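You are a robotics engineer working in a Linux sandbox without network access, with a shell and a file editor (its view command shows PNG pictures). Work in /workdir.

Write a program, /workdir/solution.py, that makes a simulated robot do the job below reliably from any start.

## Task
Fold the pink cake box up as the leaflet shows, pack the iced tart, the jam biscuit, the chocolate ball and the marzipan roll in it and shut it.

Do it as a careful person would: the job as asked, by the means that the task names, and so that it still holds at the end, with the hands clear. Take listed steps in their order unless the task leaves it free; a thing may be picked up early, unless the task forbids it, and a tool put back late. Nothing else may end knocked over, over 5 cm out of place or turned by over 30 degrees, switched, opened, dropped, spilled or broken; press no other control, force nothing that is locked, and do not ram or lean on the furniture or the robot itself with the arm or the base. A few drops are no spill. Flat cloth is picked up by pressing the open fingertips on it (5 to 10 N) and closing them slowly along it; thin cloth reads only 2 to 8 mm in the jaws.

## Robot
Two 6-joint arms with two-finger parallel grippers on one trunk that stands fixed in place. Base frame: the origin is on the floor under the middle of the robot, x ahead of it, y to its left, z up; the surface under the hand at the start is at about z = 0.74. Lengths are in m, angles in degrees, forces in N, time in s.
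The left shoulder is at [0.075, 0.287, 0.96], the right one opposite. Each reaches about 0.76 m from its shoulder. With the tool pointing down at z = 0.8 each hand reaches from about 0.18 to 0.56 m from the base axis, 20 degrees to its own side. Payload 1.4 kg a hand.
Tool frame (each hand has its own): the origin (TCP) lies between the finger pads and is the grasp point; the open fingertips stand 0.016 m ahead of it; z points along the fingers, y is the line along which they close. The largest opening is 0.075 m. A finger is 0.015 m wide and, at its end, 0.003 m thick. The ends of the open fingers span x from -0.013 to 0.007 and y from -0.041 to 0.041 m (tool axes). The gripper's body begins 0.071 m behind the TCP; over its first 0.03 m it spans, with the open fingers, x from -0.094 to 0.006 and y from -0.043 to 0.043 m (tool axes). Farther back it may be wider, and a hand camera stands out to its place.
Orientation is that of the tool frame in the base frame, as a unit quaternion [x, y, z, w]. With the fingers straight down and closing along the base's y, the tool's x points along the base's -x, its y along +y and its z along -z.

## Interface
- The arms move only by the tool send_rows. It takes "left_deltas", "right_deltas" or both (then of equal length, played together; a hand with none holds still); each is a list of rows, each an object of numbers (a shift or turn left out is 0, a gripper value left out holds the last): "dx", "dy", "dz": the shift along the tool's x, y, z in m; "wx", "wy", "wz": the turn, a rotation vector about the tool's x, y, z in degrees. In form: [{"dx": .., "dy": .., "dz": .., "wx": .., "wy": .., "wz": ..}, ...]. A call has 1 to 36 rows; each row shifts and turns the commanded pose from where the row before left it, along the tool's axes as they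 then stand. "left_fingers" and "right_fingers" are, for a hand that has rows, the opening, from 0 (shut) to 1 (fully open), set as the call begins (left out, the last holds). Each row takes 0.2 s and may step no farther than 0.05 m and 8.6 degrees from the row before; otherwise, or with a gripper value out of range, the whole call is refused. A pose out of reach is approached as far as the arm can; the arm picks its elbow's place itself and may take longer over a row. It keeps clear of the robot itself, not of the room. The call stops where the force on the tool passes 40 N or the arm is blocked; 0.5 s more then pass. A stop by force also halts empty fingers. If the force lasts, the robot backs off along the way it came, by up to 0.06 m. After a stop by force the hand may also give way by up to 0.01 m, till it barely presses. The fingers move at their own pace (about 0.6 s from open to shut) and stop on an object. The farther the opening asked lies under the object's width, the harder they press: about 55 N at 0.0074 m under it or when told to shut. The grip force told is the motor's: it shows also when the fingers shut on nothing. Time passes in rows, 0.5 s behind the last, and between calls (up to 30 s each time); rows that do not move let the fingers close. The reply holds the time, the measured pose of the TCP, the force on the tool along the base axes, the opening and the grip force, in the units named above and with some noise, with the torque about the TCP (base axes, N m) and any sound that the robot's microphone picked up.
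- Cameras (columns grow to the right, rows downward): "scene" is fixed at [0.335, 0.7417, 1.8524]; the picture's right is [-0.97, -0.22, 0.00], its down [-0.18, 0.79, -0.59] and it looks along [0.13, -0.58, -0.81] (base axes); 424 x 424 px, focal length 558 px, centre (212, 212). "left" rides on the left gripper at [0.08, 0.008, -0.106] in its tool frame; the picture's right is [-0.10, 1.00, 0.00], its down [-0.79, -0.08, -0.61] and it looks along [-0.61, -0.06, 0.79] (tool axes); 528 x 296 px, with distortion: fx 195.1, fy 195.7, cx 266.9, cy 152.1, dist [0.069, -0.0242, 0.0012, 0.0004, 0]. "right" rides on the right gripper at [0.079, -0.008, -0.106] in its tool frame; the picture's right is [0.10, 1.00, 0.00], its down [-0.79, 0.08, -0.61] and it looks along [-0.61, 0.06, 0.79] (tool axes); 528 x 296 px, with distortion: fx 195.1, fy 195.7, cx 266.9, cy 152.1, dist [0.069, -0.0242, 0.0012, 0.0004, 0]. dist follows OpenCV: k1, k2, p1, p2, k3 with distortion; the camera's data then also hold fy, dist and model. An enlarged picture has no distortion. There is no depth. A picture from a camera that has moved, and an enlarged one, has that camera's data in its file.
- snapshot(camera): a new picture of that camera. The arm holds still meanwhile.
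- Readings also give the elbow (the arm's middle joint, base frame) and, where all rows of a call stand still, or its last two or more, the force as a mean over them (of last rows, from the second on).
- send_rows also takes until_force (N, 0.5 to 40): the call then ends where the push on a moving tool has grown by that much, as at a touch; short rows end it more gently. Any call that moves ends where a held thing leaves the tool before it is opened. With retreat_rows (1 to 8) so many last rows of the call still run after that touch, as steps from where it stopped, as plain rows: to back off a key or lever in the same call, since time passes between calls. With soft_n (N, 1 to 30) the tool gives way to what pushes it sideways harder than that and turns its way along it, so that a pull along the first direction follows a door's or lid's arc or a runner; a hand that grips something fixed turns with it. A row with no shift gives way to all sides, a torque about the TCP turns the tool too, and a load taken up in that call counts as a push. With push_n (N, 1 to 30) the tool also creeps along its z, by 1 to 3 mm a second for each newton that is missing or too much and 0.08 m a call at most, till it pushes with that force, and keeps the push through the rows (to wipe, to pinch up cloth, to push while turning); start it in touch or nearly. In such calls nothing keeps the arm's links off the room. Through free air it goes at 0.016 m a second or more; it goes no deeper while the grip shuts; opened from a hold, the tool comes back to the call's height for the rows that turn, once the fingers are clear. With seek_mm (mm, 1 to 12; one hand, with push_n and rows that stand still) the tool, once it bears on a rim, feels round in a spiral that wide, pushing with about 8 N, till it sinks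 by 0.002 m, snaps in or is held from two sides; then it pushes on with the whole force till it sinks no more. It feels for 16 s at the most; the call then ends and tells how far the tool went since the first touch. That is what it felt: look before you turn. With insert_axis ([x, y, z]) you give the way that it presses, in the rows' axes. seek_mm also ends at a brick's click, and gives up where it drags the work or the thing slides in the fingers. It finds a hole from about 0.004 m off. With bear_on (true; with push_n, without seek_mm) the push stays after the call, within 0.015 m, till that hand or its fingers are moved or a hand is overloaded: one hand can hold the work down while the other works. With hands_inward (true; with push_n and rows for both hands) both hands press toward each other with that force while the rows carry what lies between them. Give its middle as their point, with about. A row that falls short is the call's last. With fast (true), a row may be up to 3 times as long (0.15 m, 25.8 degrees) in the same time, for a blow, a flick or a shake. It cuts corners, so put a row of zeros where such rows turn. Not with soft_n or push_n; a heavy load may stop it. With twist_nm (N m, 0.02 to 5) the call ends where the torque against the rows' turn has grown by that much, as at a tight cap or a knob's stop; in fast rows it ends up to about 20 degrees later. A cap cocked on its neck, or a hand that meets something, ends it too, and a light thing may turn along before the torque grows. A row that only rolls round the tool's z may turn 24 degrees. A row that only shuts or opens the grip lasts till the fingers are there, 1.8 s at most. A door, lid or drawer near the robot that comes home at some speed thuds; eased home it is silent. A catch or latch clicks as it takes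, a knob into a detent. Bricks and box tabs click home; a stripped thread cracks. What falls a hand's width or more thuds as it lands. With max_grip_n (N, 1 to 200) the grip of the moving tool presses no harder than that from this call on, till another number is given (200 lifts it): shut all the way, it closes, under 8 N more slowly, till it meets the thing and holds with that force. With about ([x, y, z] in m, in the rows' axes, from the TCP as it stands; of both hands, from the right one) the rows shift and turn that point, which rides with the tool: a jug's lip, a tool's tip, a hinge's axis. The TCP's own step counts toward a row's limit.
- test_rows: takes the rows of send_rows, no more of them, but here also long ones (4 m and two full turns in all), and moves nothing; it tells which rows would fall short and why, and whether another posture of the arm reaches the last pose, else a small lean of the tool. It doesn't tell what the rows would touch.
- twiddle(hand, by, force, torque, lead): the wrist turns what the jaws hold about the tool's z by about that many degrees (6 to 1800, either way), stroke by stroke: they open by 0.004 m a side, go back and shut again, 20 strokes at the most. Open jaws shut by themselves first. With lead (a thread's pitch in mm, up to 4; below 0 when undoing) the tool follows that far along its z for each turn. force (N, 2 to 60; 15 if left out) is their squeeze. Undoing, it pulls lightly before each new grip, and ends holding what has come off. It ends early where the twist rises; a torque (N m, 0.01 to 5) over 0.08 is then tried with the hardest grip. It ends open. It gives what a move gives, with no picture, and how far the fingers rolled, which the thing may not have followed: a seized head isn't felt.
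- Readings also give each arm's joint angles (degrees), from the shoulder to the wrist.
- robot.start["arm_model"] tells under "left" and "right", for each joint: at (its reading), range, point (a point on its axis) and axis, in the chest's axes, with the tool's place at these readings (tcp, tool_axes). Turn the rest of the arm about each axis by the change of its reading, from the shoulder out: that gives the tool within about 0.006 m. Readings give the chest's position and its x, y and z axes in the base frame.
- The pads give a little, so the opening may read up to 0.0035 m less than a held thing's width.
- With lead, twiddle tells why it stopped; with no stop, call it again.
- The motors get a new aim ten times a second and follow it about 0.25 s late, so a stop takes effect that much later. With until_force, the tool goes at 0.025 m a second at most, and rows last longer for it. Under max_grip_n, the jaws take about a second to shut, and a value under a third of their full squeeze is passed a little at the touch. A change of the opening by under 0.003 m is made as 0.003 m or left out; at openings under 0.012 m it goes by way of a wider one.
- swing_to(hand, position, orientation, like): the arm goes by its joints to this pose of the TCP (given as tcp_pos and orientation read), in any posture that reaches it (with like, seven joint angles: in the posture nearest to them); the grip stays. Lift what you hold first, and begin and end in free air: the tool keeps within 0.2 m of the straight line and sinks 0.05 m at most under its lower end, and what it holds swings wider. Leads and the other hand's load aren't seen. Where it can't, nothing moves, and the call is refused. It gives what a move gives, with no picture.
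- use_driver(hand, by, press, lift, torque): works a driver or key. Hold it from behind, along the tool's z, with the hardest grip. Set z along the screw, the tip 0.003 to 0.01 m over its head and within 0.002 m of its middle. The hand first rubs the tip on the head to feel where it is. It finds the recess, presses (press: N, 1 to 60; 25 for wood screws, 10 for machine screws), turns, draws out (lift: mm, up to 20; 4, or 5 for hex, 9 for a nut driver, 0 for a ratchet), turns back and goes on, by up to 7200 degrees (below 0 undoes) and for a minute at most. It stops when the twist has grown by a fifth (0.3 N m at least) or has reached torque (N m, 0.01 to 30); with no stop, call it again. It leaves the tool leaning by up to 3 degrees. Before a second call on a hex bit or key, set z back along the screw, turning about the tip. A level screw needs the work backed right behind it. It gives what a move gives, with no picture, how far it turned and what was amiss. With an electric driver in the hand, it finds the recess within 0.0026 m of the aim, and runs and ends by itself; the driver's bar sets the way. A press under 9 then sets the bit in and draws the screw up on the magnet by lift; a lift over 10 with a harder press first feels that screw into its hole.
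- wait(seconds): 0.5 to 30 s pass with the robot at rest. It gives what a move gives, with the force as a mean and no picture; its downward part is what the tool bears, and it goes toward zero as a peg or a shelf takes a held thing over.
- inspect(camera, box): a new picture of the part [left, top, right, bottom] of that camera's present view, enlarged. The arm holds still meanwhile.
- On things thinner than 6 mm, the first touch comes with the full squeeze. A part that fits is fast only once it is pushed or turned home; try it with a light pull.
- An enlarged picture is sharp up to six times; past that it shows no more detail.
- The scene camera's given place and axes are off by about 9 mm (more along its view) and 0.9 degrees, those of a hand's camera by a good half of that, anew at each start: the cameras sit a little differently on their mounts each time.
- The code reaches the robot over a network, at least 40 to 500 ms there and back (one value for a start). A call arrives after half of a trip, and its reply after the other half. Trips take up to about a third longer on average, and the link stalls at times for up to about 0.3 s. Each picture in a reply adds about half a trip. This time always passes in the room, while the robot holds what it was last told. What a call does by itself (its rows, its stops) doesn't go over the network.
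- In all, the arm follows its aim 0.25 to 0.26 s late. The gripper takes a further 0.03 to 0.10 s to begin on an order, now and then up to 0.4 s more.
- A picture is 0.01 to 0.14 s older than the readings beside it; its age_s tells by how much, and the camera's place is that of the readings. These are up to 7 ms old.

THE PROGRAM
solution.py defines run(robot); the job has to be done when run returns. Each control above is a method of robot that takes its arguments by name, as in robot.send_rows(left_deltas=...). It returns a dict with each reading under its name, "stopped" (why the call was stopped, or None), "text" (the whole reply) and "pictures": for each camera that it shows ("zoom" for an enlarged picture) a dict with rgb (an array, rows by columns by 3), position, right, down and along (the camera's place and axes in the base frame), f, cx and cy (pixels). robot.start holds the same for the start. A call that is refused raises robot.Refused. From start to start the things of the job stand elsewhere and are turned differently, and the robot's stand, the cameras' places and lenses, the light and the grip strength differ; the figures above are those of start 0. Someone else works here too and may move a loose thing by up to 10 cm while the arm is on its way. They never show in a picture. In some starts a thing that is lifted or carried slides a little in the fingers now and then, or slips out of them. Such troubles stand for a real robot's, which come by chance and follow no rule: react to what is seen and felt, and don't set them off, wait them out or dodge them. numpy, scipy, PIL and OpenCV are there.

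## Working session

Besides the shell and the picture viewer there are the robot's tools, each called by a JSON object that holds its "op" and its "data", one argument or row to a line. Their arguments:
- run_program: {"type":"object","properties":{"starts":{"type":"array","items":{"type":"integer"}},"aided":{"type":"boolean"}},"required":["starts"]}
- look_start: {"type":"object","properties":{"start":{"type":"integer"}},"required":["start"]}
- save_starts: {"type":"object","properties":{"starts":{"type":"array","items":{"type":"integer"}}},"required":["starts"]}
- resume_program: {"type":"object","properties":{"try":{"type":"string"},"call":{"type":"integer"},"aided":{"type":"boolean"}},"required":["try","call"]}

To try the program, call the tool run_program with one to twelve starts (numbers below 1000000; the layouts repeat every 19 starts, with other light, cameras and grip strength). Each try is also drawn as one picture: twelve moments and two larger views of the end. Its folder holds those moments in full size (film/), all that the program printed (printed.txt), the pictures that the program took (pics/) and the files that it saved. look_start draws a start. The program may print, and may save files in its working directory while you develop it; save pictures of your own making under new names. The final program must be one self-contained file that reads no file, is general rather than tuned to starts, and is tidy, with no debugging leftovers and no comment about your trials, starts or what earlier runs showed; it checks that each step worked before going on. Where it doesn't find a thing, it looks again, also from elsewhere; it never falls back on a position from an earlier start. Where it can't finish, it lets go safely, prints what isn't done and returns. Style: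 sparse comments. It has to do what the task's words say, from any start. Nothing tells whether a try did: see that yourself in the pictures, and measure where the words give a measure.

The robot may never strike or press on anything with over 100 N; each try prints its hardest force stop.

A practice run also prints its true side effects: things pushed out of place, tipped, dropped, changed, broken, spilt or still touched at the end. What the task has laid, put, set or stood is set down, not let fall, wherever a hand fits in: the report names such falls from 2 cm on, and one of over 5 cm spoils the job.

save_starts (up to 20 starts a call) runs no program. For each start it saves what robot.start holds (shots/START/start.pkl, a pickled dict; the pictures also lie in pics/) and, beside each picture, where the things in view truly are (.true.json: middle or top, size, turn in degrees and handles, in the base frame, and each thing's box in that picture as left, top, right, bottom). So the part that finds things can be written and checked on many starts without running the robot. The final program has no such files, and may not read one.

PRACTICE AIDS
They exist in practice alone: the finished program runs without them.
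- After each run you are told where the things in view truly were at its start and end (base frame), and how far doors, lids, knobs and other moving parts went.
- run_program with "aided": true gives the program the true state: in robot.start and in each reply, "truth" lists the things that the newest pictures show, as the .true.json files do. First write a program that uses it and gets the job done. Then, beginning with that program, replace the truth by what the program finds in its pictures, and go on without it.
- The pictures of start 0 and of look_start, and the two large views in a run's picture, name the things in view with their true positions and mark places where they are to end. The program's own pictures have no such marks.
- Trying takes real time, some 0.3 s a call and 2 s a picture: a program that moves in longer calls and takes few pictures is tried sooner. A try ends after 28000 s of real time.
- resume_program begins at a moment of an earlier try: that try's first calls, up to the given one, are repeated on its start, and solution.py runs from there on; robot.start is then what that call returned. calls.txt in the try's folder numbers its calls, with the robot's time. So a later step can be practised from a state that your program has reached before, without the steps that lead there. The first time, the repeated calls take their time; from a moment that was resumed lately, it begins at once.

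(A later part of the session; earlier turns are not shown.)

{"op": "run_program", "data": {
  "starts": [1903,2094,2288,2480,2671,2865,3057,3230,3421,3616,3813,4008],
  "aided": true
}}

```text
start 1903: the program ran to its end; ended at 938 s after 586 calls; force stops 1, the hardest at 40 N; side effects: none; picture: runs/101_start1903/film.png
truly, at the start (base frame, m): pink cake box middle [0.323, 0.16, 0.741], turned -58.0 degrees; iced tart middle [0.476, -0.259, 0.756], turned 148.0 degrees; pink cake box inside top [0.326, 0.162, 0.742], turned -58.0 degrees; jam biscuit middle [0.394, -0.209, 0.756], turned 148.0 degrees; chocolate ball middle [0.539, -0.158, 0.759], turned 148.0 degrees; marzipan roll middle [0.458, -0.107, 0.756], turned 154.0 degrees; pink cake box right front ear middle [0.312, 0.02, 0.741], turned to -0.0 degrees (shut 90.0, open 0.0); pink cake box right outer wall middle [0.384, 0.061, 0.741], turned to -0.0 degrees (shut 90.0, open 0.0); pink cake box right wall top middle [0.399, 0.036, 0.741], turned to 0.0 degrees (shut 90.0, open 0.0); pink cake box front wall middle [0.251, 0.116, 0.741], turned to 0.0 degrees (shut 90.0, open 0.0); pink cake box right inner wall middle [0.414, 0.013, 0.741], turned to 0.0 degrees (shut 90.0, open 0.0); cake sheet middle [0.467, -0.183, 0.744], turned 148.0 degrees; pink cake box right back ear middle [0.453, 0.107, 0.741], turned to 0.0 degrees (shut 90.0, open 0.0); pink cake box back wall middle [0.395, 0.205, 0.741], turned to -0.0 degrees (shut 90.0, open 0.0); pink cake box left front ear middle [0.192, 0.214, 0.741], turned to -0.0 degrees (shut 90.0, open 0.0); pink cake box left outer wall middle [0.261, 0.26, 0.741], turned to -0.0 degrees (shut 90.0, open 0.0)
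truly, at the end (base frame, m): pink cake box left wall top middle [0.381, 0.222, 0.793], turned to 91.4 degrees (shut 90.0, open 0.0); cake sheet middle [0.467, -0.183, 0.744], turned 148.0 degrees; pink cake box left outer wall middle [0.38, 0.224, 0.767], turned to 89.5 degrees (shut 90.0, open 0.0); pink cake box left lid wing middle [0.382, 0.216, 0.771], turned to 88.8 degrees (shut 90.0, open 0.0); pink cake box lid middle [0.422, 0.144, 0.791], turned to 90.7 degrees (shut 90.0, open 0.0); pink cake box back wall middle [0.473, 0.171, 0.767], turned to 91.5 degrees (shut 90.0, open 0.0); pink cake box tuck flap middle [0.374, 0.118, 0.766], turned to 94.3 degrees (shut 90.0, open 0.0); pink cake box front wall middle [0.37, 0.116, 0.767], turned to 89.1 degrees (shut 90.0, open 0.0); pink cake box right wall top middle [0.464, 0.065, 0.793], turned to 88.7 degrees (shut 90.0, open 0.0)
truly, parts that move: pink cake box right front ear turns from 90 (shut) to 0 (open) degrees: -0 at the start, -9.5 to 149.6 on the way, 89.5 at the end; pink cake box right outer wall turns from 90 (shut) to 0 (open) degrees: -0 at the start, -0 to 90.5 on the way, 89.5 at the end; pink cake box right wall top turns from 90 (shut) to 0 (open) degrees: 0 at the start, -0.8 to 103.2 on the way, 88.7 at the end; pink cake box front wall turns from 90 (shut) to 0 (open) degrees: 0 at the start, 0 to 145.3 on the way, 89.1 at the end; pink cake box right inner wall turns from 90 (shut) to 0 (open) degrees: 0 at the start, -0.7 to 107.8 on the way, 90.5 at the end; pink cake box right back ear turns from 90 (shut) to 0 (open) degrees: 0 at the start, -7.2 to 148.4 on the way, 89.5 at the end; pink cake box back wall turns from 90 (shut) to 0 (open) degrees: -0 at the start, -0.2 to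 141.1 on the way, 91.5 at the end; pink cake box left front ear turns from 90 (shut) to 0 (open) degrees: -0 at the start, -9.5 to 151 on the way, 89.5 at the end

start 2094: the program ran to its end; ended at 914 s after 587 calls; force stops 0; side effects: none; picture: runs/101_start2094/film.png
truly, at the start (base frame, m): pink cake box middle [0.306, 0.146, 0.741], turned -55.0 degrees; iced tart middle [0.321, -0.196, 0.756], turned -14.0 degrees; pink cake box inside top [0.309, 0.148, 0.742], turned -55.0 degrees; jam biscuit middle [0.414, -0.219, 0.756], turned -14.0 degrees; chocolate ball middle [0.292, -0.313, 0.759], turned -14.0 degrees; marzipan roll middle [0.386, -0.336, 0.756], turned -8.0 degrees; pink cake box right front ear middle [0.302, 0.005, 0.741], turned to -0.0 degrees (shut 90.0, open 0.0); pink cake box front wall middle [0.237, 0.098, 0.741], turned to 0.0 degrees (shut 90.0, open 0.0); pink cake box right outer wall middle [0.372, 0.049, 0.741], turned to -0.0 degrees (shut 90.0, open 0.0); pink cake box right wall top middle [0.388, 0.026, 0.741], turned to 0.0 degrees (shut 90.0, open 0.0); pink cake box right inner wall middle [0.404, 0.003, 0.741], turned to 0.0 degrees (shut 90.0, open 0.0); pink cake box right back ear middle [0.439, 0.099, 0.741], turned to 0.0 degrees (shut 90.0, open 0.0); cake sheet middle [0.353, -0.266, 0.744], turned -14.0 degrees; pink cake box back wall middle [0.376, 0.194, 0.741], turned to -0.0 degrees (shut 90.0, open 0.0); pink cake box left front ear middle [0.173, 0.192, 0.741], turned to -0.0 degrees (shut 90.0, open 0.0); pink cake box left outer wall middle [0.239, 0.242, 0.741], turned to -0.0 degrees (shut 90.0, open 0.0)
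truly, at the end (base frame, m): cake sheet middle [0.353, -0.266, 0.744], turned -14.0 degrees; pink cake box left wall top middle [0.403, 0.216, 0.793], turned to 90.5 degrees (shut 90.0, open 0.0); pink cake box left outer wall middle [0.402, 0.218, 0.767], turned to 89.5 degrees (shut 90.0, open 0.0); pink cake box left lid wing middle [0.404, 0.21, 0.772], turned to 88.8 degrees (shut 90.0, open 0.0); pink cake box left inner wall middle [0.404, 0.213, 0.767], turned to 88.7 degrees (shut 90.0, open 0.0); pink cake box lid middle [0.442, 0.136, 0.791], turned to 90.6 degrees (shut 90.0, open 0.0); pink cake box tuck flap middle [0.392, 0.112, 0.766], turned to 91.8 degrees (shut 90.0, open 0.0); pink cake box front wall middle [0.389, 0.11, 0.767], turned to 89.0 degrees (shut 90.0, open 0.0); pink cake box right wall top middle [0.481, 0.057, 0.793], turned to 89.0 degrees (shut 90.0, open 0.0); pink cake box right outer wall middle [0.482, 0.055, 0.767], turned to 89.5 degrees (shut 90.0, open 0.0)
truly, parts that move: pink cake box right front ear turns from 90 (shut) to 0 (open) degrees: -0 at the start, -7.7 to 149.4 on the way, 89.5 at the end; pink cake box front wall turns from 90 (shut) to 0 (open) degrees: 0 at the start, 0 to 144.5 on the way, 89 at the end; pink cake box right outer wall turns from 90 (shut) to 0 (open) degrees: -0 at the start, -0 to 90.5 on the way, 89.5 at the end; pink cake box right wall top turns from 90 (shut) to 0 (open) degrees: 0 at the start, -0.1 to 101.9 on the way, 89 at the end; pink cake box right inner wall turns from 90 (shut) to 0 (open) degrees: 0 at the start, -0.1 to 108.7 on the way, 90.2 at the end; pink cake box right back ear turns from 90 (shut) to 0 (open) degrees: 0 at the start, -5.1 to 148.8 on the way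, 89.5 at the end; pink cake box back wall turns from 90 (shut) to 0 (open) degrees: -0 at the start, -0.3 to 140 on the way, 91.5 at the end; pink cake box left front ear turns from 90 (shut) to 0 (open) degrees: -0 at the start, -7.7 to 149.3 on the way, 89.5 at the end

start 2288: the program ran to its end; ended at 1131 s after 558 calls; force stops 0; side effects: none; picture: runs/101_start2288/film.png
truly, at the start (base frame, m): pink cake box middle [0.335, 0.27, 0.741], turned -84.0 degrees; iced tart middle [0.466, -0.228, 0.756], turned -125.0 degrees; pink cake box inside top [0.339, 0.27, 0.742], turned -84.0 degrees; jam biscuit middle [0.41, -0.306, 0.756], turned -125.0 degrees; chocolate ball middle [0.368, -0.158, 0.759], turned -125.0 degrees; marzipan roll middle [0.312, -0.237, 0.756], turned -119.0 degrees; pink cake box right inner wall middle [0.355, 0.098, 0.741], turned to 0.0 degrees (shut 90.0, open 0.0); pink cake box right wall top middle [0.352, 0.125, 0.741], turned to 0.0 degrees (shut 90.0, open 0.0); cake sheet middle [0.389, -0.232, 0.744], turned -125.0 degrees; pink cake box right outer wall middle [0.348, 0.153, 0.741], turned to -0.0 degrees (shut 90.0, open 0.0); pink cake box right front ear middle [0.266, 0.147, 0.741], turned to -0.0 degrees (shut 90.0, open 0.0); pink cake box right back ear middle [0.431, 0.166, 0.741], turned to 0.0 degrees (shut 90.0, open 0.0); pink cake box front wall middle [0.252, 0.26, 0.741], turned to 0.0 degrees (shut 90.0, open 0.0); pink cake box back wall middle [0.419, 0.279, 0.741], turned to -0.0 degrees (shut 90.0, open 0.0); pink cake box right lid wing middle [0.516, 0.188, 0.741], turned to 0.0 degrees (shut 90.0, open 0.0); pink cake box lid middle [0.502, 0.288, 0.741], turned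 to 0.0 degrees (shut 90.0, open 0.0)
truly, at the end (base frame, m): cake sheet middle [0.389, -0.232, 0.744], turned -125.0 degrees; pink cake box left wall top middle [0.385, 0.214, 0.793], turned to 89.3 degrees (shut 90.0, open 0.0); pink cake box left outer wall middle [0.384, 0.216, 0.767], turned to 89.5 degrees (shut 90.0, open 0.0); pink cake box left inner wall middle [0.386, 0.212, 0.768], turned to 89.9 degrees (shut 90.0, open 0.0); pink cake box lid middle [0.422, 0.134, 0.791], turned to 90.7 degrees (shut 90.0, open 0.0); pink cake box tuck flap middle [0.373, 0.111, 0.766], turned to 95.7 degrees (shut 90.0, open 0.0); pink cake box front wall middle [0.369, 0.109, 0.767], turned to 89.1 degrees (shut 90.0, open 0.0); pink cake box right wall top middle [0.46, 0.053, 0.793], turned to 89.2 degrees (shut 90.0, open 0.0); pink cake box right outer wall middle [0.461, 0.051, 0.767], turned to 89.5 degrees (shut 90.0, open 0.0); pink cake box right lid wing middle [0.456, 0.058, 0.771], turned to 88.9 degrees (shut 90.0, open 0.0); pink cake box right inner wall middle [0.459, 0.056, 0.768], turned to 90.0 degrees (shut 90.0, open 0.0)
truly, parts that move: pink cake box right inner wall turns from 90 (shut) to 0 (open) degrees: 0 at the start, -0.1 to 97.1 on the way, 90 at the end; pink cake box right wall top turns from 90 (shut) to 0 (open) degrees: 0 at the start, -0.1 to 100.9 on the way, 89.2 at the end; pink cake box right outer wall turns from 90 (shut) to 0 (open) degrees: -0 at the start, -0.1 to 90.5 on the way, 89.5 at the end; pink cake box right front ear turns from 90 (shut) to 0 (open) degrees: -0 at the start, -10.2 to 150 on the way, 89.5 at the end; pink cake box right back ear turns from 90 (shut) to 0 (open) degrees: 0 at the start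, -4.3 to 150.7 on the way, 89.5 at the end; pink cake box front wall turns from 90 (shut) to 0 (open) degrees: 0 at the start, 0 to 145.7 on the way, 89.1 at the end; pink cake box back wall turns from 90 (shut) to 0 (open) degrees: -0 at the start, -0.3 to 139.6 on the way, 91.5 at the end; pink cake box right lid wing turns from 90 (shut) to 0 (open) degrees: 0 at the start, 0 to 145.2 on the way, 88.9 at the end

start 2480: the program ran to its end; ended at 952 s after 617 calls; force stops 1, the hardest at 40 N; side effects: none; picture: runs/101_start2480/film.png
truly, at the start (base frame, m): pink cake box middle [0.304, 0.107, 0.741], turned -93.0 degrees; iced tart middle [0.414, -0.267, 0.756], turned 144.0 degrees; pink cake box inside top [0.308, 0.107, 0.742], turned -93.0 degrees; jam biscuit middle [0.336, -0.211, 0.756], turned 144.0 degrees; chocolate ball middle [0.484, -0.17, 0.759], turned 144.0 degrees; marzipan roll middle [0.406, -0.114, 0.756], turned 150.0 degrees; pink cake box back wall middle [0.388, 0.103, 0.741], turned to -0.0 degrees (shut 90.0, open 0.0); pink cake box right outer wall middle [0.298, -0.009, 0.741], turned to -0.0 degrees (shut 90.0, open 0.0); pink cake box right back ear middle [0.381, -0.01, 0.741], turned to 0.0 degrees (shut 90.0, open 0.0); pink cake box front wall middle [0.22, 0.112, 0.741], turned to 0.0 degrees (shut 90.0, open 0.0); pink cake box right wall top middle [0.297, -0.038, 0.741], turned to 0.0 degrees (shut 90.0, open 0.0); pink cake box right front ear middle [0.216, -0.002, 0.741], turned to -0.0 degrees (shut 90.0, open 0.0); pink cake box right inner wall middle [0.296, -0.066, 0.741], turned to 0.0 degrees (shut 90.0, open 0.0); pink cake box left outer wall middle [0.31, 0.224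, 0.741], turned to -0.0 degrees (shut 90.0, open 0.0); cake sheet middle [0.41, -0.191, 0.744], turned 144.0 degrees; pink cake box lid middle [0.472, 0.099, 0.741], turned to -0.0 degrees (shut 90.0, open 0.0)
truly, at the end (base frame, m): cake sheet middle [0.41, -0.191, 0.744], turned 144.0 degrees; pink cake box left wall top middle [0.374, 0.231, 0.793], turned to 89.6 degrees (shut 90.0, open 0.0); pink cake box left outer wall middle [0.373, 0.233, 0.767], turned to 89.5 degrees (shut 90.0, open 0.0); pink cake box left inner wall middle [0.375, 0.229, 0.768], turned to 89.6 degrees (shut 90.0, open 0.0); pink cake box lid middle [0.415, 0.152, 0.791], turned to 90.6 degrees (shut 90.0, open 0.0); pink cake box tuck flap middle [0.366, 0.126, 0.766], turned to 91.6 degrees (shut 90.0, open 0.0); pink cake box front wall middle [0.363, 0.125, 0.767], turned to 89.0 degrees (shut 90.0, open 0.0); pink cake box right wall top middle [0.457, 0.074, 0.793], turned to 88.6 degrees (shut 90.0, open 0.0)
truly, parts that move: pink cake box back wall turns from 90 (shut) to 0 (open) degrees: -0 at the start, -0.3 to 139.7 on the way, 91.5 at the end; pink cake box right outer wall turns from 90 (shut) to 0 (open) degrees: -0 at the start, -0.2 to 90.6 on the way, 89.5 at the end; pink cake box right back ear turns from 90 (shut) to 0 (open) degrees: 0 at the start, -4.4 to 150.2 on the way, 89.5 at the end; pink cake box front wall turns from 90 (shut) to 0 (open) degrees: 0 at the start, 0 to 144.7 on the way, 89 at the end; pink cake box right wall top turns from 90 (shut) to 0 (open) degrees: 0 at the start, -0.5 to 103.2 on the way, 88.6 at the end; pink cake box right front ear turns from 90 (shut) to 0 (open) degrees: -0 at the start, -8.3 to 150.5 on the way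, 89.5 at the end; pink cake box right inner wall turns from 90 (shut) to 0 (open) degrees: 0 at the start, -0.4 to 109.2 on the way, 90.6 at the end; pink cake box left outer wall turns from 90 (shut) to 0 (open) degrees: -0 at the start, -0 to 89.8 on the way, 89.5 at the end

start 2671: the program ran to its end; ended at 1274 s after 658 calls; force stops 0; side effects: none; picture: runs/101_start2671/film.png
truly, at the start (base frame, m): pink cake box middle [0.336, 0.183, 0.741], turned -122.0 degrees; iced tart middle [0.547, -0.304, 0.756], turned -168.0 degrees; pink cake box inside top [0.339, 0.181, 0.742], turned -122.0 degrees; jam biscuit middle [0.453, -0.323, 0.756], turned -168.0 degrees; chocolate ball middle [0.522, -0.186, 0.759], turned -168.0 degrees; marzipan roll middle [0.428, -0.206, 0.756], turned -162.0 degrees; pink cake box right wall top middle [0.259, 0.06, 0.741], turned to 0.0 degrees (shut 90.0, open 0.0); pink cake box right inner wall middle [0.244, 0.036, 0.741], turned to 0.0 degrees (shut 90.0, open 0.0); pink cake box right outer wall middle [0.274, 0.084, 0.741], turned to -0.0 degrees (shut 90.0, open 0.0); pink cake box right back ear middle [0.346, 0.042, 0.741], turned to 0.0 degrees (shut 90.0, open 0.0); pink cake box right front ear middle [0.205, 0.13, 0.741], turned to -0.0 degrees (shut 90.0, open 0.0); pink cake box right lid wing middle [0.426, 0.007, 0.741], turned to 0.0 degrees (shut 90.0, open 0.0); pink cake box back wall middle [0.407, 0.138, 0.741], turned to -0.0 degrees (shut 90.0, open 0.0); pink cake box front wall middle [0.264, 0.228, 0.741], turned to 0.0 degrees (shut 90.0, open 0.0); pink cake box lid middle [0.478, 0.094, 0.741], turned to -0.0 degrees (shut 90.0, open 0.0); pink cake box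 left outer wall middle [0.398, 0.282, 0.741], turned to -0.0 degrees (shut 90.0, open 0.0)
truly, at the end (base frame, m): cake sheet middle [0.488, -0.255, 0.744], turned -168.0 degrees; pink cake box left wall top middle [0.376, 0.22, 0.793], turned to 90.1 degrees (shut 90.0, open 0.0); pink cake box left outer wall middle [0.375, 0.222, 0.767], turned to 89.5 degrees (shut 90.0, open 0.0); pink cake box left inner wall middle [0.377, 0.217, 0.767], turned to 89.1 degrees (shut 90.0, open 0.0); pink cake box left lid wing middle [0.377, 0.214, 0.771], turned to 88.8 degrees (shut 90.0, open 0.0); pink cake box lid middle [0.414, 0.14, 0.791], turned to 90.7 degrees (shut 90.0, open 0.0); pink cake box tuck flap middle [0.365, 0.116, 0.766], turned to 95.2 degrees (shut 90.0, open 0.0); pink cake box front wall middle [0.361, 0.114, 0.767], turned to 89.1 degrees (shut 90.0, open 0.0); pink cake box right wall top middle [0.452, 0.06, 0.793], turned to 86.4 degrees (shut 90.0, open 0.0); pink cake box right outer wall middle [0.453, 0.058, 0.767], turned to 89.5 degrees (shut 90.0, open 0.0); pink cake box right lid wing middle [0.448, 0.065, 0.771], turned to 92.3 degrees (shut 90.0, open 0.0); pink cake box right inner wall middle [0.451, 0.062, 0.768], turned to 92.8 degrees (shut 90.0, open 0.0)
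truly, parts that move: pink cake box right wall top turns from 90 (shut) to 0 (open) degrees: 0 at the start, -0.3 to 91.9 on the way, 86.4 at the end; pink cake box right inner wall turns from 90 (shut) to 0 (open) degrees: 0 at the start, -0.2 to 107.1 on the way, 92.8 at the end; pink cake box right outer wall turns from 90 (shut) to 0 (open) degrees: -0 at the start, -0 to 90.5 on the way, 89.5 at the end; pink cake box right back ear turns from 90 (shut) to 0 (open) degrees: 0 at the start, -5.4 to 145.9 on the way, 89.5 at the end; pink cake box right front ear turns from 90 (shut) to 0 (open) degrees: -0 at the start, -9.7 to 151.1 on the way, 89.5 at the end; pink cake box right lid wing turns from 90 (shut) to 0 (open) degrees: 0 at the start, 0 to 155.7 on the way, 92.3 at the end; pink cake box back wall turns from 90 (shut) to 0 (open) degrees: -0 at the start, -0.1 to 140.2 on the way, 91.5 at the end; pink cake box front wall turns from 90 (shut) to 0 (open) degrees: 0 at the start, 0 to 145.5 on the way, 89.1 at the end

start 2865: the program ran to its end; ended at 952 s after 566 calls; force stops 0; side effects: none; picture: runs/101_start2865/film.png
truly, at the start (base frame, m): pink cake box middle [0.35, 0.167, 0.741], turned -110.0 degrees; iced tart middle [0.341, -0.169, 0.756], turned -36.0 degrees; pink cake box inside top [0.354, 0.166, 0.742], turned -110.0 degrees; jam biscuit middle [0.419, -0.226, 0.756], turned -36.0 degrees; chocolate ball middle [0.271, -0.266, 0.759], turned -36.0 degrees; marzipan roll middle [0.348, -0.323, 0.756], turned -30.0 degrees; pink cake box right outer wall middle [0.311, 0.057, 0.741], turned to -0.0 degrees (shut 90.0, open 0.0); pink cake box right wall top middle [0.302, 0.03, 0.741], turned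 to 0.0 degrees (shut 90.0, open 0.0); pink cake box right inner wall middle [0.292, 0.004, 0.741], turned to 0.0 degrees (shut 90.0, open 0.0); pink cake box right back ear middle [0.39, 0.032, 0.741], turned to 0.0 degrees (shut 90.0, open 0.0); pink cake box right front ear middle [0.234, 0.087, 0.741], turned to -0.0 degrees (shut 90.0, open 0.0); pink cake box back wall middle [0.43, 0.139, 0.741], turned to -0.0 degrees (shut 90.0, open 0.0); pink cake box front wall middle [0.271, 0.195, 0.741], turned to 0.0 degrees (shut 90.0, open 0.0); cake sheet middle [0.345, -0.246, 0.744], turned -36.0 degrees; pink cake box right lid wing middle [0.477, 0.014, 0.741], turned to 0.0 degrees (shut 90.0, open 0.0); pink cake box lid middle [0.509, 0.111, 0.741], turned to -0.0 degrees (shut 90.0, open 0.0)
truly, at the end (base frame, m): pink cake box middle [0.372, 0.243, 0.741], turned -84.0 degrees; iced tart middle [0.341, -0.169, 0.756], turned -36.0 degrees; pink cake box inside top [0.376, 0.243, 0.742], turned -84.0 degrees; jam biscuit middle [0.419, -0.226, 0.756], turned -36.0 degrees; chocolate ball middle [0.271, -0.266, 0.759], turned -36.0 degrees; marzipan roll middle [0.348, -0.323, 0.756], turned -30.0 degrees; cake sheet middle [0.345, -0.246, 0.744], turned -36.0 degrees; pink cake box left inner wall middle [0.353, 0.415, 0.741], turned to -0.0 degrees (shut 90.0, open 0.0); pink cake box left front ear middle [0.328, 0.328, 0.767], turned to 87.2 degrees (shut 90.0, open 0.0); pink cake box left wall top middle [0.356, 0.387, 0.741], turned to -0.0 degrees (shut 90.0, open 0.0); pink cake box left lid wing middle [0.477, 0.353, 0.833], turned to 35.2 degrees (shut 90.0, open 0.0); pink cake box left back ear middle [0.402, 0.337, 0.771], turned to 85.8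 degrees (shut 90.0, open 0.0); pink cake box left outer wall middle [0.359, 0.359, 0.741], turned to 0.3 degrees (shut 90.0, open 0.0); pink cake box front wall middle [0.312, 0.236, 0.767], turned to 86.2 degrees (shut 90.0, open 0.0); pink cake box lid middle [0.492, 0.256, 0.822], turned to -41.6 degrees (shut 90.0, open 0.0); pink cake box back wall middle [0.437, 0.25, 0.766], turned to 74.3 degrees (shut 90.0, open 0.0)
truly, parts that move: pink cake box right outer wall turns from 90 (shut) to 0 (open) degrees: -0 at the start, -2.8 to 91 on the way, 10.6 at the end; pink cake box right wall top turns from 90 (shut) to 0 (open) degrees: 0 at the start, -18 to 85.4 on the way, 30.3 at the end; pink cake box right inner wall turns from 90 (shut) to 0 (open) degrees: 0 at the start, -0.5 to 122.1 on the way, 35.6 at the end; pink cake box right back ear turns from 90 (shut) to 0 (open) degrees: 0 at the start, -8.6 to 145.4 on the way, 64.7 at the end; pink cake box right front ear turns from 90 (shut) to 0 (open) degrees: -0 at the start, -9 to 145.2 on the way, 85.2 at the end; pink cake box back wall turns from 90 (shut) to 0 (open) degrees: -0 at the start, -0.2 to 141.8 on the way, 74.3 at the end; pink cake box front wall turns from 90 (shut) to 0 (open) degrees: 0 at the start, 0 to 145.1 on the way, 86.2 at the end; pink cake box right lid wing turns from 90 (shut) to 0 (open) degrees: 0 at the start, 0 to 1 on the way, 0.5 at the end
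Once more, as the right tabs do not click.
Once more, as the right side does not go over the ears.
FAILED in fold_right_side

start 3057: the program ran to its end; ended at 944 s after 614 calls; force stops 0; side effects: none; picture: runs/101_start3057/film.png
truly, at the start (base frame, m): pink cake box middle [0.336, 0.229, 0.741], turned -94.0 degrees; iced tart middle [0.392, -0.104, 0.756], turned -33.0 degrees; pink cake box inside top [0.34, 0.228, 0.742], turned -94.0 degrees; jam biscuit middle [0.472, -0.156, 0.756], turned -33.0 degrees; chocolate ball middle [0.327, -0.205, 0.759], turned -33.0 degrees; marzipan roll middle [0.408, -0.257, 0.756], turned -27.0 degrees; pink cake box right outer wall middle [0.327, 0.112, 0.741], turned to -0.0 degrees (shut 90.0, open 0.0); pink cake box right wall top middle [0.325, 0.084, 0.741], turned to 0.0 degrees (shut 90.0, open 0.0); pink cake box right front ear middle [0.245, 0.121, 0.741], turned to -0.0 degrees (shut 90.0, open 0.0); pink cake box right inner wall middle [0.323, 0.056, 0.741], turned to 0.0 degrees (shut 90.0, open 0.0); pink cake box front wall middle [0.252, 0.235, 0.741], turned to 0.0 degrees (shut 90.0, open 0.0); pink cake box right back ear middle [0.41, 0.109, 0.741], turned to 0.0 degrees (shut 90.0, open 0.0); cake sheet middle [0.4, -0.181, 0.744], turned -33.0 degrees; pink cake box back wall middle [0.421, 0.222, 0.741], turned to -0.0 degrees (shut 90.0, open 0.0); pink cake box right lid wing middle [0.498, 0.114, 0.741], turned to 0.0 degrees (shut 90.0, open 0.0); pink cake box left outer wall middle [0.345, 0.345, 0.741], turned to -0.0 degrees (shut 90.0, open 0.0)
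truly, at the end (base frame, m): cake sheet middle [0.4, -0.181, 0.744], turned -33.0 degrees; pink cake box left wall top middle [0.385, 0.226, 0.793], turned to 89.0 degrees (shut 90.0, open 0.0); pink cake box left outer wall middle [0.384, 0.228, 0.767], turned to 89.5 degrees (shut 90.0, open 0.0); pink cake box left inner wall middle [0.386, 0.224, 0.768], turned to 90.2 degrees (shut 90.0, open 0.0); pink cake box lid middle [0.422, 0.146, 0.791], turned to 90.7 degrees (shut 90.0, open 0.0); pink cake box tuck flap middle [0.373, 0.123, 0.766], turned to 95.3 degrees (shut 90.0, open 0.0); pink cake box front wall middle [0.369, 0.121, 0.767], turned to 89.1 degrees (shut 90.0, open 0.0); pink cake box right wall top middle [0.46, 0.065, 0.793], turned to 89.6 degrees (shut 90.0, open 0.0)
truly, parts that move: pink cake box right outer wall turns from 90 (shut) to 0 (open) degrees: -0 at the start, -0 to 90.5 on the way, 89.5 at the end; pink cake box right wall top turns from 90 (shut) to 0 (open) degrees: 0 at the start, -0.4 to 100.5 on the way, 89.6 at the end; pink cake box right front ear turns from 90 (shut) to 0 (open) degrees: -0 at the start, -10 to 150 on the way, 89.5 at the end; pink cake box right inner wall turns from 90 (shut) to 0 (open) degrees: 0 at the start, -0.2 to 106.6 on the way, 89.6 at the end; pink cake box front wall turns from 90 (shut) to 0 (open) degrees: 0 at the start, 0 to 145.6 on the way, 89.1 at the end; pink cake box right back ear turns from 90 (shut) to 0 (open) degrees: 0 at the start, -10.5 to 150.9 on the way, 89.5 at the end; pink cake box back wall turns from 90 (shut) to 0 (open) degrees: -0 at the start, -0.2 to 142.7 on the way, 91.5 at the end; pink cake box right lid wing turns from 90 (shut) to 0 (open) degrees: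 0 at the start, 0 to 149.8 on the way, 88.8 at the end

start 3230: the program ran to its end; ended at 1011 s after 611 calls; force stops 1, the hardest at 40 N; side effects: none; picture: runs/101_start3230/film.png
truly, at the start (base frame, m): pink cake box middle [0.407, 0.15, 0.741], turned -84.0 degrees; iced tart middle [0.486, -0.153, 0.756], turned -41.0 degrees; pink cake box inside top [0.411, 0.151, 0.742], turned -84.0 degrees; jam biscuit middle [0.558, -0.216, 0.756], turned -41.0 degrees; chocolate ball middle [0.408, -0.244, 0.759], turned -41.0 degrees; marzipan roll middle [0.48, -0.307, 0.756], turned -35.0 degrees; cake sheet middle [0.483, -0.23, 0.744], turned -41.0 degrees; pink cake box front wall middle [0.323, 0.141, 0.741], turned to 0.0 degrees (shut 90.0, open 0.0); pink cake box right front ear middle [0.337, 0.028, 0.741], turned to -0.0 degrees (shut 90.0, open 0.0); pink cake box right inner wall middle [0.426, -0.022, 0.741], turned to 0.0 degrees (shut 90.0, open 0.0); pink cake box right outer wall middle [0.42, 0.034, 0.741], turned to -0.0 degrees (shut 90.0, open 0.0); pink cake box right wall top middle [0.423, 0.006, 0.741], turned to 0.0 degrees (shut 90.0, open 0.0); pink cake box left front ear middle [0.312, 0.254, 0.741], turned to -0.0 degrees (shut 90.0, open 0.0); pink cake box left outer wall middle [0.394, 0.266, 0.741], turned to -0.0 degrees (shut 90.0, open 0.0); pink cake box back wall middle [0.491, 0.159, 0.741], turned to -0.0 degrees (shut 90.0, open 0.0); pink cake box right back ear middle [0.502, 0.046, 0.741], turned to 0.0 degrees (shut 90.0, open 0.0)
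truly, at the end (base frame, m): cake sheet middle [0.483, -0.23, 0.744], turned -41.0 degrees; pink cake box left wall top middle [0.378, 0.209, 0.793], turned to 91.8 degrees (shut 90.0, open 0.0); pink cake box left outer wall middle [0.377, 0.211, 0.767], turned to 89.5 degrees (shut 90.0, open 0.0); pink cake box left lid wing middle [0.379, 0.203, 0.772], turned to 88.8 degrees (shut 90.0, open 0.0); pink cake box lid middle [0.415, 0.128, 0.791], turned to 90.6 degrees (shut 90.0, open 0.0); pink cake box back wall middle [0.467, 0.152, 0.767], turned to 91.5 degrees (shut 90.0, open 0.0); pink cake box tuck flap middle [0.364, 0.105, 0.766], turned to 91.3 degrees (shut 90.0, open 0.0); pink cake box front wall middle [0.361, 0.103, 0.767], turned to 89.0 degrees (shut 90.0, open 0.0); pink cake box right wall top middle [0.452, 0.047, 0.793], turned to 89.1 degrees (shut 90.0, open 0.0); pink cake box right outer wall middle [0.453, 0.045, 0.767], turned to 89.5 degrees (shut 90.0, open 0.0); pink cake box right lid wing middle [0.448, 0.052, 0.772], turned to 88.8 degrees (shut 90.0, open 0.0); pink cake box right inner wall middle [0.451, 0.05, 0.768], turned to 90.1 degrees (shut 90.0, open 0.0)
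truly, parts that move: pink cake box front wall turns from 90 (shut) to 0 (open) degrees: 0 at the start, 0 to 145 on the way, 89 at the end; pink cake box right front ear turns from 90 (shut) to 0 (open) degrees: -0 at the start, -8.9 to 151.9 on the way, 89.5 at the end; pink cake box right inner wall turns from 90 (shut) to 0 (open) degrees: 0 at the start, -0.6 to 107.5 on the way, 90.1 at the end; pink cake box right outer wall turns from 90 (shut) to 0 (open) degrees: -0 at the start, -0 to 90.5 on the way, 89.5 at the end; pink cake box right wall top turns from 90 (shut) to 0 (open) degrees: 0 at the start, -0.6 to 100.3 on the way, 89.1 at the end; pink cake box left front ear turns from 90 (shut) to 0 (open) degrees: -0 at the start, -8.9 to 148.3 on the way, 89.5 at the end; pink cake box left outer wall turns from 90 (shut) to 0 (open) degrees: -0 at the start, -0 to 90.5 on the way, 89.5 at the end; pink cake box back wall turns from 90 (shut) to 0 (open) degrees: -0 at the start, -0.1 to 138.8 on the way, 91.5 at the end

start 3421: the program ran to its end; ended at 956 s after 642 calls; force stops 3, the hardest at 40 N; side effects: cakebox roll broken; picture: runs/101_start3421/film.png
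truly, at the start (base frame, m): pink cake box middle [0.386, 0.184, 0.741], turned -56.0 degrees; iced tart middle [0.561, -0.219, 0.756], turned 177.0 degrees; pink cake box inside top [0.389, 0.187, 0.742], turned -56.0 degrees; jam biscuit middle [0.465, -0.213, 0.756], turned 177.0 degrees; chocolate ball middle [0.568, -0.099, 0.759], turned 177.0 degrees; marzipan roll middle [0.472, -0.093, 0.756], turned -177.0 degrees; pink cake box front wall middle [0.316, 0.138, 0.741], turned to 0.0 degrees (shut 90.0, open 0.0); pink cake box left front ear middle [0.254, 0.233, 0.741], turned to -0.0 degrees (shut 90.0, open 0.0); cake sheet middle [0.517, -0.156, 0.744], turned 177.0 degrees; pink cake box right front ear middle [0.38, 0.043, 0.741], turned to -0.0 degrees (shut 90.0, open 0.0); pink cake box left outer wall middle [0.321, 0.282, 0.741], turned to -0.0 degrees (shut 90.0, open 0.0); pink cake box right outer wall middle [0.451, 0.087, 0.741], turned to -0.0 degrees (shut 90.0, open 0.0); pink cake box left wall top middle [0.305, 0.305, 0.741], turned to 0.0 degrees (shut 90.0, open 0.0); pink cake box back wall middle [0.456, 0.231, 0.741], turned to -0.0 degrees (shut 90.0, open 0.0); pink cake box right wall top middle [0.466, 0.063, 0.741], turned to 0.0 degrees (shut 90.0, open 0.0); pink cake box left inner wall middle [0.29, 0.328, 0.741], turned to 0.0 degrees (shut 90.0, open 0.0)
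truly, at the end (base frame, m): iced tart middle [0.469, 0.109, 0.754], turned -168.0 degrees; pink cake box left wall top middle [0.392, 0.21, 0.793], turned to 90.3 degrees (shut 90.0, open 0.0); pink cake box left lid wing middle [0.391, 0.203, 0.786], turned to 88.4 degrees (shut 90.0, open 0.0); pink cake box left outer wall middle [0.391, 0.212, 0.767], turned to 89.5 degrees (shut 90.0, open 0.0); cake sheet middle [0.517, -0.156, 0.744], turned 177.0 degrees; pink cake box lid middle [0.432, 0.131, 0.805], turned to 77.2 degrees (shut 90.0, open 0.0); pink cake box tuck flap middle [0.38, 0.106, 0.793], turned to 99.2 degrees (shut 90.0, open 0.0); pink cake box back wall middle [0.483, 0.155, 0.767], turned to 91.0 degrees (shut 90.0, open 0.0); pink cake box front wall middle [0.378, 0.105, 0.767], turned to 89.7 degrees (shut 90.0, open 0.0); pink cake box right wall top middle [0.469, 0.05, 0.793], turned to 86.9 degrees (shut 90.0, open 0.0); pink cake box right lid wing middle [0.462, 0.054, 0.786], turned to 90.5 degrees (shut 90.0, open 0.0); pink cake box right outer wall middle [0.47, 0.048, 0.767], turned to 89.5 degrees (shut 90.0, open 0.0)
truly, parts that move: pink cake box front wall turns from 90 (shut) to 0 (open) degrees: 0 at the start, 0 to 145.7 on the way, 89.7 at the end; pink cake box left front ear turns from 90 (shut) to 0 (open) degrees: -0 at the start, -10.2 to 148.4 on the way, 89.5 at the end; pink cake box right front ear turns from 90 (shut) to 0 (open) degrees: -0 at the start, -10.2 to 151 on the way, 89.5 at the end; pink cake box left outer wall turns from 90 (shut) to 0 (open) degrees: -0 at the start, -0 to 90.5 on the way, 89.5 at the end; pink cake box right outer wall turns from 90 (shut) to 0 (open) degrees: -0 at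 the start, -0.1 to 90.5 on the way, 89.5 at the end; pink cake box left wall top turns from 90 (shut) to 0 (open) degrees: 0 at the start, 0 to 103.3 on the way, 90.3 at the end; pink cake box back wall turns from 90 (shut) to 0 (open) degrees: -0 at the start, -0.2 to 138.8 on the way, 91 at the end; pink cake box right wall top turns from 90 (shut) to 0 (open) degrees: 0 at the start, -0.1 to 100.6 on the way, 86.9 at the end
Once more, as the lid does not stay shut.
Once more, as the left hand does not get to the box.
FAILED in shut

start 3616: the program ran to its end; ended at 929 s after 579 calls; force stops 1, the hardest at 40 N; side effects: none; picture: runs/101_start3616/film.png
truly, at the start (base frame, m): pink cake box middle [0.306, 0.212, 0.741], turned -71.0 degrees; iced tart middle [0.419, -0.12, 0.756], turned -98.0 degrees; pink cake box inside top [0.309, 0.214, 0.742], turned -71.0 degrees; jam biscuit middle [0.405, -0.215, 0.756], turned -98.0 degrees; chocolate ball middle [0.3, -0.103, 0.759], turned -98.0 degrees; marzipan roll middle [0.286, -0.198, 0.756], turned -92.0 degrees; cake sheet middle [0.352, -0.159, 0.744], turned -98.0 degrees; pink cake box right outer wall middle [0.344, 0.102, 0.741], turned to -0.0 degrees (shut 90.0, open 0.0); pink cake box right front ear middle [0.265, 0.077, 0.741], turned to -0.0 degrees (shut 90.0, open 0.0); pink cake box right wall top middle [0.353, 0.075, 0.741], turned to 0.0 degrees (shut 90.0, open 0.0); pink cake box front wall middle [0.226, 0.185, 0.741], turned to 0.0 degrees (shut 90.0, open 0.0); pink cake box right inner wall middle [0.362, 0.049, 0.741], turned to 0.0 degrees (shut 90.0, open 0.0); pink cake box right back ear middle [0.421, 0.132, 0.741], turned to 0.0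 degrees (shut 90.0, open 0.0); pink cake box back wall middle [0.386, 0.24, 0.741], turned to -0.0 degrees (shut 90.0, open 0.0); pink cake box left outer wall middle [0.267, 0.323, 0.741], turned to -0.0 degrees (shut 90.0, open 0.0); pink cake box right lid wing middle [0.5, 0.172, 0.741], turned to 0.0 degrees (shut 90.0, open 0.0)
truly, at the end (base frame, m): cake sheet middle [0.353, -0.159, 0.744], turned -98.0 degrees; pink cake box left wall top middle [0.391, 0.206, 0.793], turned to 89.2 degrees (shut 90.0, open 0.0); pink cake box left outer wall middle [0.39, 0.208, 0.767], turned to 89.5 degrees (shut 90.0, open 0.0); pink cake box lid middle [0.429, 0.126, 0.791], turned to 90.8 degrees (shut 90.0, open 0.0); pink cake box tuck flap middle [0.38, 0.103, 0.766], turned to 96.3 degrees (shut 90.0, open 0.0); pink cake box front wall middle [0.376, 0.1, 0.767], turned to 89.2 degrees (shut 90.0, open 0.0); pink cake box right wall top middle [0.467, 0.045, 0.793], turned to 88.7 degrees (shut 90.0, open 0.0); pink cake box right outer wall middle [0.468, 0.043, 0.767], turned to 89.5 degrees (shut 90.0, open 0.0); pink cake box right lid wing middle [0.462, 0.051, 0.771], turned to 94.3 degrees (shut 90.0, open 0.0); pink cake box right inner wall middle [0.466, 0.048, 0.768], turned to 90.5 degrees (shut 90.0, open 0.0)
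truly, parts that move: pink cake box right outer wall turns from 90 (shut) to 0 (open) degrees: -0 at the start, -0.1 to 90.5 on the way, 89.5 at the end; pink cake box right front ear turns from 90 (shut) to 0 (open) degrees: -0 at the start, -8.7 to 148.8 on the way, 89.5 at the end; pink cake box right wall top turns from 90 (shut) to 0 (open) degrees: 0 at the start, -0.1 to 100.6 on the way, 88.7 at the end; pink cake box front wall turns from 90 (shut) to 0 (open) degrees: 0 at the start, 0 to 145 on the way, 89.2 at the end; pink cake box right inner wall turns from 90 (shut) to 0 (open) degrees: 0 at the start, -0.1 to 104.3 on the way, 90.5 at the end; pink cake box right back ear turns from 90 (shut) to 0 (open) degrees: 0 at the start, -2.1 to 148.6 on the way, 89.5 at the end; pink cake box back wall turns from 90 (shut) to 0 (open) degrees: -0 at the start, -0.1 to 138.3 on the way, 91.5 at the end; pink cake box left outer wall turns from 90 (shut) to 0 (open) degrees: -0 at the start, -0.6 to 90.5 on the way, 89.5 at the end

start 3813: the program ran to its end; ended at 1006 s after 599 calls; force stops 0; side effects: none; picture: runs/101_start3813/film.png
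truly, at the start (base frame, m): pink cake box middle [0.364, 0.221, 0.741], turned -141.0 degrees; iced tart middle [0.468, -0.179, 0.756], turned -45.0 degrees; pink cake box inside top [0.366, 0.217, 0.742], turned -141.0 degrees; jam biscuit middle [0.536, -0.247, 0.756], turned -45.0 degrees; chocolate ball middle [0.384, -0.265, 0.759], turned -45.0 degrees; marzipan roll middle [0.452, -0.332, 0.756], turned -39.0 degrees; pink cake box right back ear middle [0.328, 0.084, 0.741], turned to 0.0 degrees (shut 90.0, open 0.0); pink cake box right outer wall middle [0.273, 0.146, 0.741], turned to -0.0 degrees (shut 90.0, open 0.0); pink cake box right wall top middle [0.251, 0.128, 0.741], turned to 0.0 degrees (shut 90.0, open 0.0); pink cake box right inner wall middle [0.23, 0.111, 0.741], turned to 0.0 degrees (shut 90.0, open 0.0); pink cake box back wall middle [0.417, 0.155, 0.741], turned to -0.0 degrees (shut 90.0, open 0.0); pink cake box right lid wing middle [0.393, 0.024, 0.741], turned to 0.0 degrees (shut 90.0, open 0.0); pink cake box right front ear middle [0.223, 0.212, 0.741], turned to -0.0 degrees (shut 90.0, open 0.0); pink cake box lid middle [0.47, 0.091, 0.741], turned to 0.0 degrees (shut 90.0, open 0.0); pink cake box front wall middle [0.31, 0.286, 0.741], turned to 0.0 degrees (shut 90.0, open 0.0); pink cake box tuck flap middle [0.521, 0.029, 0.741], turned to 0.0 degrees (shut 90.0, open 0.0)
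truly, at the end (base frame, m): cake sheet middle [0.46, -0.256, 0.744], turned -45.0 degrees; pink cake box left wall top middle [0.387, 0.204, 0.793], turned to 90.4 degrees (shut 90.0, open 0.0); pink cake box left outer wall middle [0.386, 0.206, 0.767], turned to 89.5 degrees (shut 90.0, open 0.0); pink cake box lid middle [0.424, 0.124, 0.791], turned to 90.8 degrees (shut 90.0, open 0.0); pink cake box tuck flap middle [0.375, 0.101, 0.766], turned to 96.1 degrees (shut 90.0, open 0.0); pink cake box front wall middle [0.371, 0.099, 0.767], turned to 89.2 degrees (shut 90.0, open 0.0); pink cake box right wall top middle [0.461, 0.043, 0.793], turned to 90.3 degrees (shut 90.0, open 0.0); pink cake box right outer wall middle [0.462, 0.041, 0.767], turned to 89.5 degrees (shut 90.0, open 0.0); pink cake box right lid wing middle [0.457, 0.049, 0.771], turned to 91.8 degrees (shut 90.0, open 0.0); pink cake box right inner wall middle [0.46, 0.046, 0.767], turned to 88.9 degrees (shut 90.0, open 0.0)
truly, parts that move: pink cake box right back ear turns from 90 (shut) to 0 (open) degrees: 0 at the start, -19.4 to 146.1 on the way, 89.5 at the end; pink cake box right outer wall turns from 90 (shut) to 0 (open) degrees: -0 at the start, -0 to 90.5 on the way, 89.5 at the end; pink cake box right wall top turns from 90 (shut) to 0 (open) degrees: 0 at the start, -0.4 to 103.7 on the way, 90.3 at the end; pink cake box right inner wall turns from 90 (shut) to 0 (open) degrees: 0 at the start, -0.3 to 108.5 on the way, 88.9 at the end; pink cake box back wall turns from 90 (shut) to 0 (open) degrees: -0 at the start, -0.1 to 145.9 on the way, 91.5 at the end; pink cake box right lid wing turns from 90 (shut) to 0 (open) degrees: 0 at the start, 0 to 155.5 on the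 way, 91.8 at the end; pink cake box right front ear turns from 90 (shut) to 0 (open) degrees: -0 at the start, -1.2 to 148.5 on the way, 89.5 at the end; pink cake box lid turns from 90 (shut) to 0 (open) degrees: 0 at the start, -81.2 to 90.8 on the way, 90.8 at the end

start 4008: the program ran to its end; ended at 925 s after 565 calls; force stops 0; side effects: none; picture: runs/101_start4008/film.png
truly, at the start (base frame, m): pink cake box middle [0.466, 0.186, 0.741], turned -95.0 degrees; iced tart middle [0.513, -0.246, 0.756], turned 120.0 degrees; pink cake box inside top [0.47, 0.185, 0.742], turned -95.0 degrees; jam biscuit middle [0.465, -0.163, 0.756], turned 120.0 degrees; chocolate ball middle [0.617, -0.187, 0.759], turned 120.0 degrees; marzipan roll middle [0.569, -0.104, 0.756], turned 126.0 degrees; pink cake box front wall middle [0.382, 0.193, 0.741], turned to 0.0 degrees (shut 90.0, open 0.0); pink cake box right front ear middle [0.373, 0.08, 0.741], turned to -0.0 degrees (shut 90.0, open 0.0); pink cake box left front ear middle [0.394, 0.307, 0.741], turned to -0.0 degrees (shut 90.0, open 0.0); pink cake box right outer wall middle [0.456, 0.069, 0.741], turned to -0.0 degrees (shut 90.0, open 0.0); pink cake box right wall top middle [0.453, 0.041, 0.741], turned to 0.0 degrees (shut 90.0, open 0.0); pink cake box left outer wall middle [0.476, 0.302, 0.741], turned to -0.0 degrees (shut 90.0, open 0.0); pink cake box right inner wall middle [0.45, 0.013, 0.741], turned to 0.0 degrees (shut 90.0, open 0.0); pink cake box back wall middle [0.55, 0.178, 0.741], turned to -0.0 degrees (shut 90.0, open 0.0); pink cake box left wall top middle [0.479, 0.33, 0.741], turned to 0.0 degrees (shut 90.0, open 0.0); pink cake box right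 back ear middle [0.538, 0.065, 0.741], turned to 0.0 degrees (shut 90.0, open 0.0)
truly, at the end (base frame, m): pink cake box left wall top middle [0.389, 0.21, 0.793], turned to 89.3 degrees (shut 90.0, open 0.0); pink cake box left outer wall middle [0.388, 0.212, 0.767], turned to 89.5 degrees (shut 90.0, open 0.0); cake sheet middle [0.541, -0.175, 0.744], turned 120.0 degrees; pink cake box lid middle [0.424, 0.128, 0.791], turned to 90.8 degrees (shut 90.0, open 0.0); pink cake box back wall middle [0.477, 0.151, 0.767], turned to 91.5 degrees (shut 90.0, open 0.0); pink cake box tuck flap middle [0.374, 0.107, 0.766], turned to 96.1 degrees (shut 90.0, open 0.0); pink cake box front wall middle [0.37, 0.105, 0.767], turned to 89.2 degrees (shut 90.0, open 0.0); pink cake box right wall top middle [0.459, 0.047, 0.793], turned to 89.6 degrees (shut 90.0, open 0.0); pink cake box right outer wall middle [0.46, 0.045, 0.767], turned to 89.5 degrees (shut 90.0, open 0.0); pink cake box right lid wing middle [0.455, 0.052, 0.771], turned to 90.2 degrees (shut 90.0, open 0.0); pink cake box right inner wall middle [0.458, 0.05, 0.768], turned to 89.6 degrees (shut 90.0, open 0.0)
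truly, parts that move: pink cake box front wall turns from 90 (shut) to 0 (open) degrees: 0 at the start, 0 to 144 on the way, 89.2 at the end; pink cake box right front ear turns from 90 (shut) to 0 (open) degrees: -0 at the start, -6.8 to 151.9 on the way, 89.5 at the end; pink cake box left front ear turns from 90 (shut) to 0 (open) degrees: -0 at the start, -6.8 to 148.4 on the way, 89.5 at the end; pink cake box right outer wall turns from 90 (shut) to 0 (open) degrees: -0 at the start, -0.1 to 90.5 on the way, 89.5 at the end; pink cake box right wall top turns from 90 (shut) to 0 (open) degrees: 0 at the start, -0.1 to 103.4 on the way, 89.6 at the end; pink cake box left outer wall turns from 90 (shut) to 0 (open) degrees: -0 at the start, -0.2 to 90.5 on the way, 89.5 at the end; pink cake box right inner wall turns from 90 (shut) to 0 (open) degrees: 0 at the start, 0 to 96.4 on the way, 89.6 at the end; pink cake box back wall turns from 90 (shut) to 0 (open) degrees: -0 at the start, -0.2 to 142 on the way, 91.5 at the end
```

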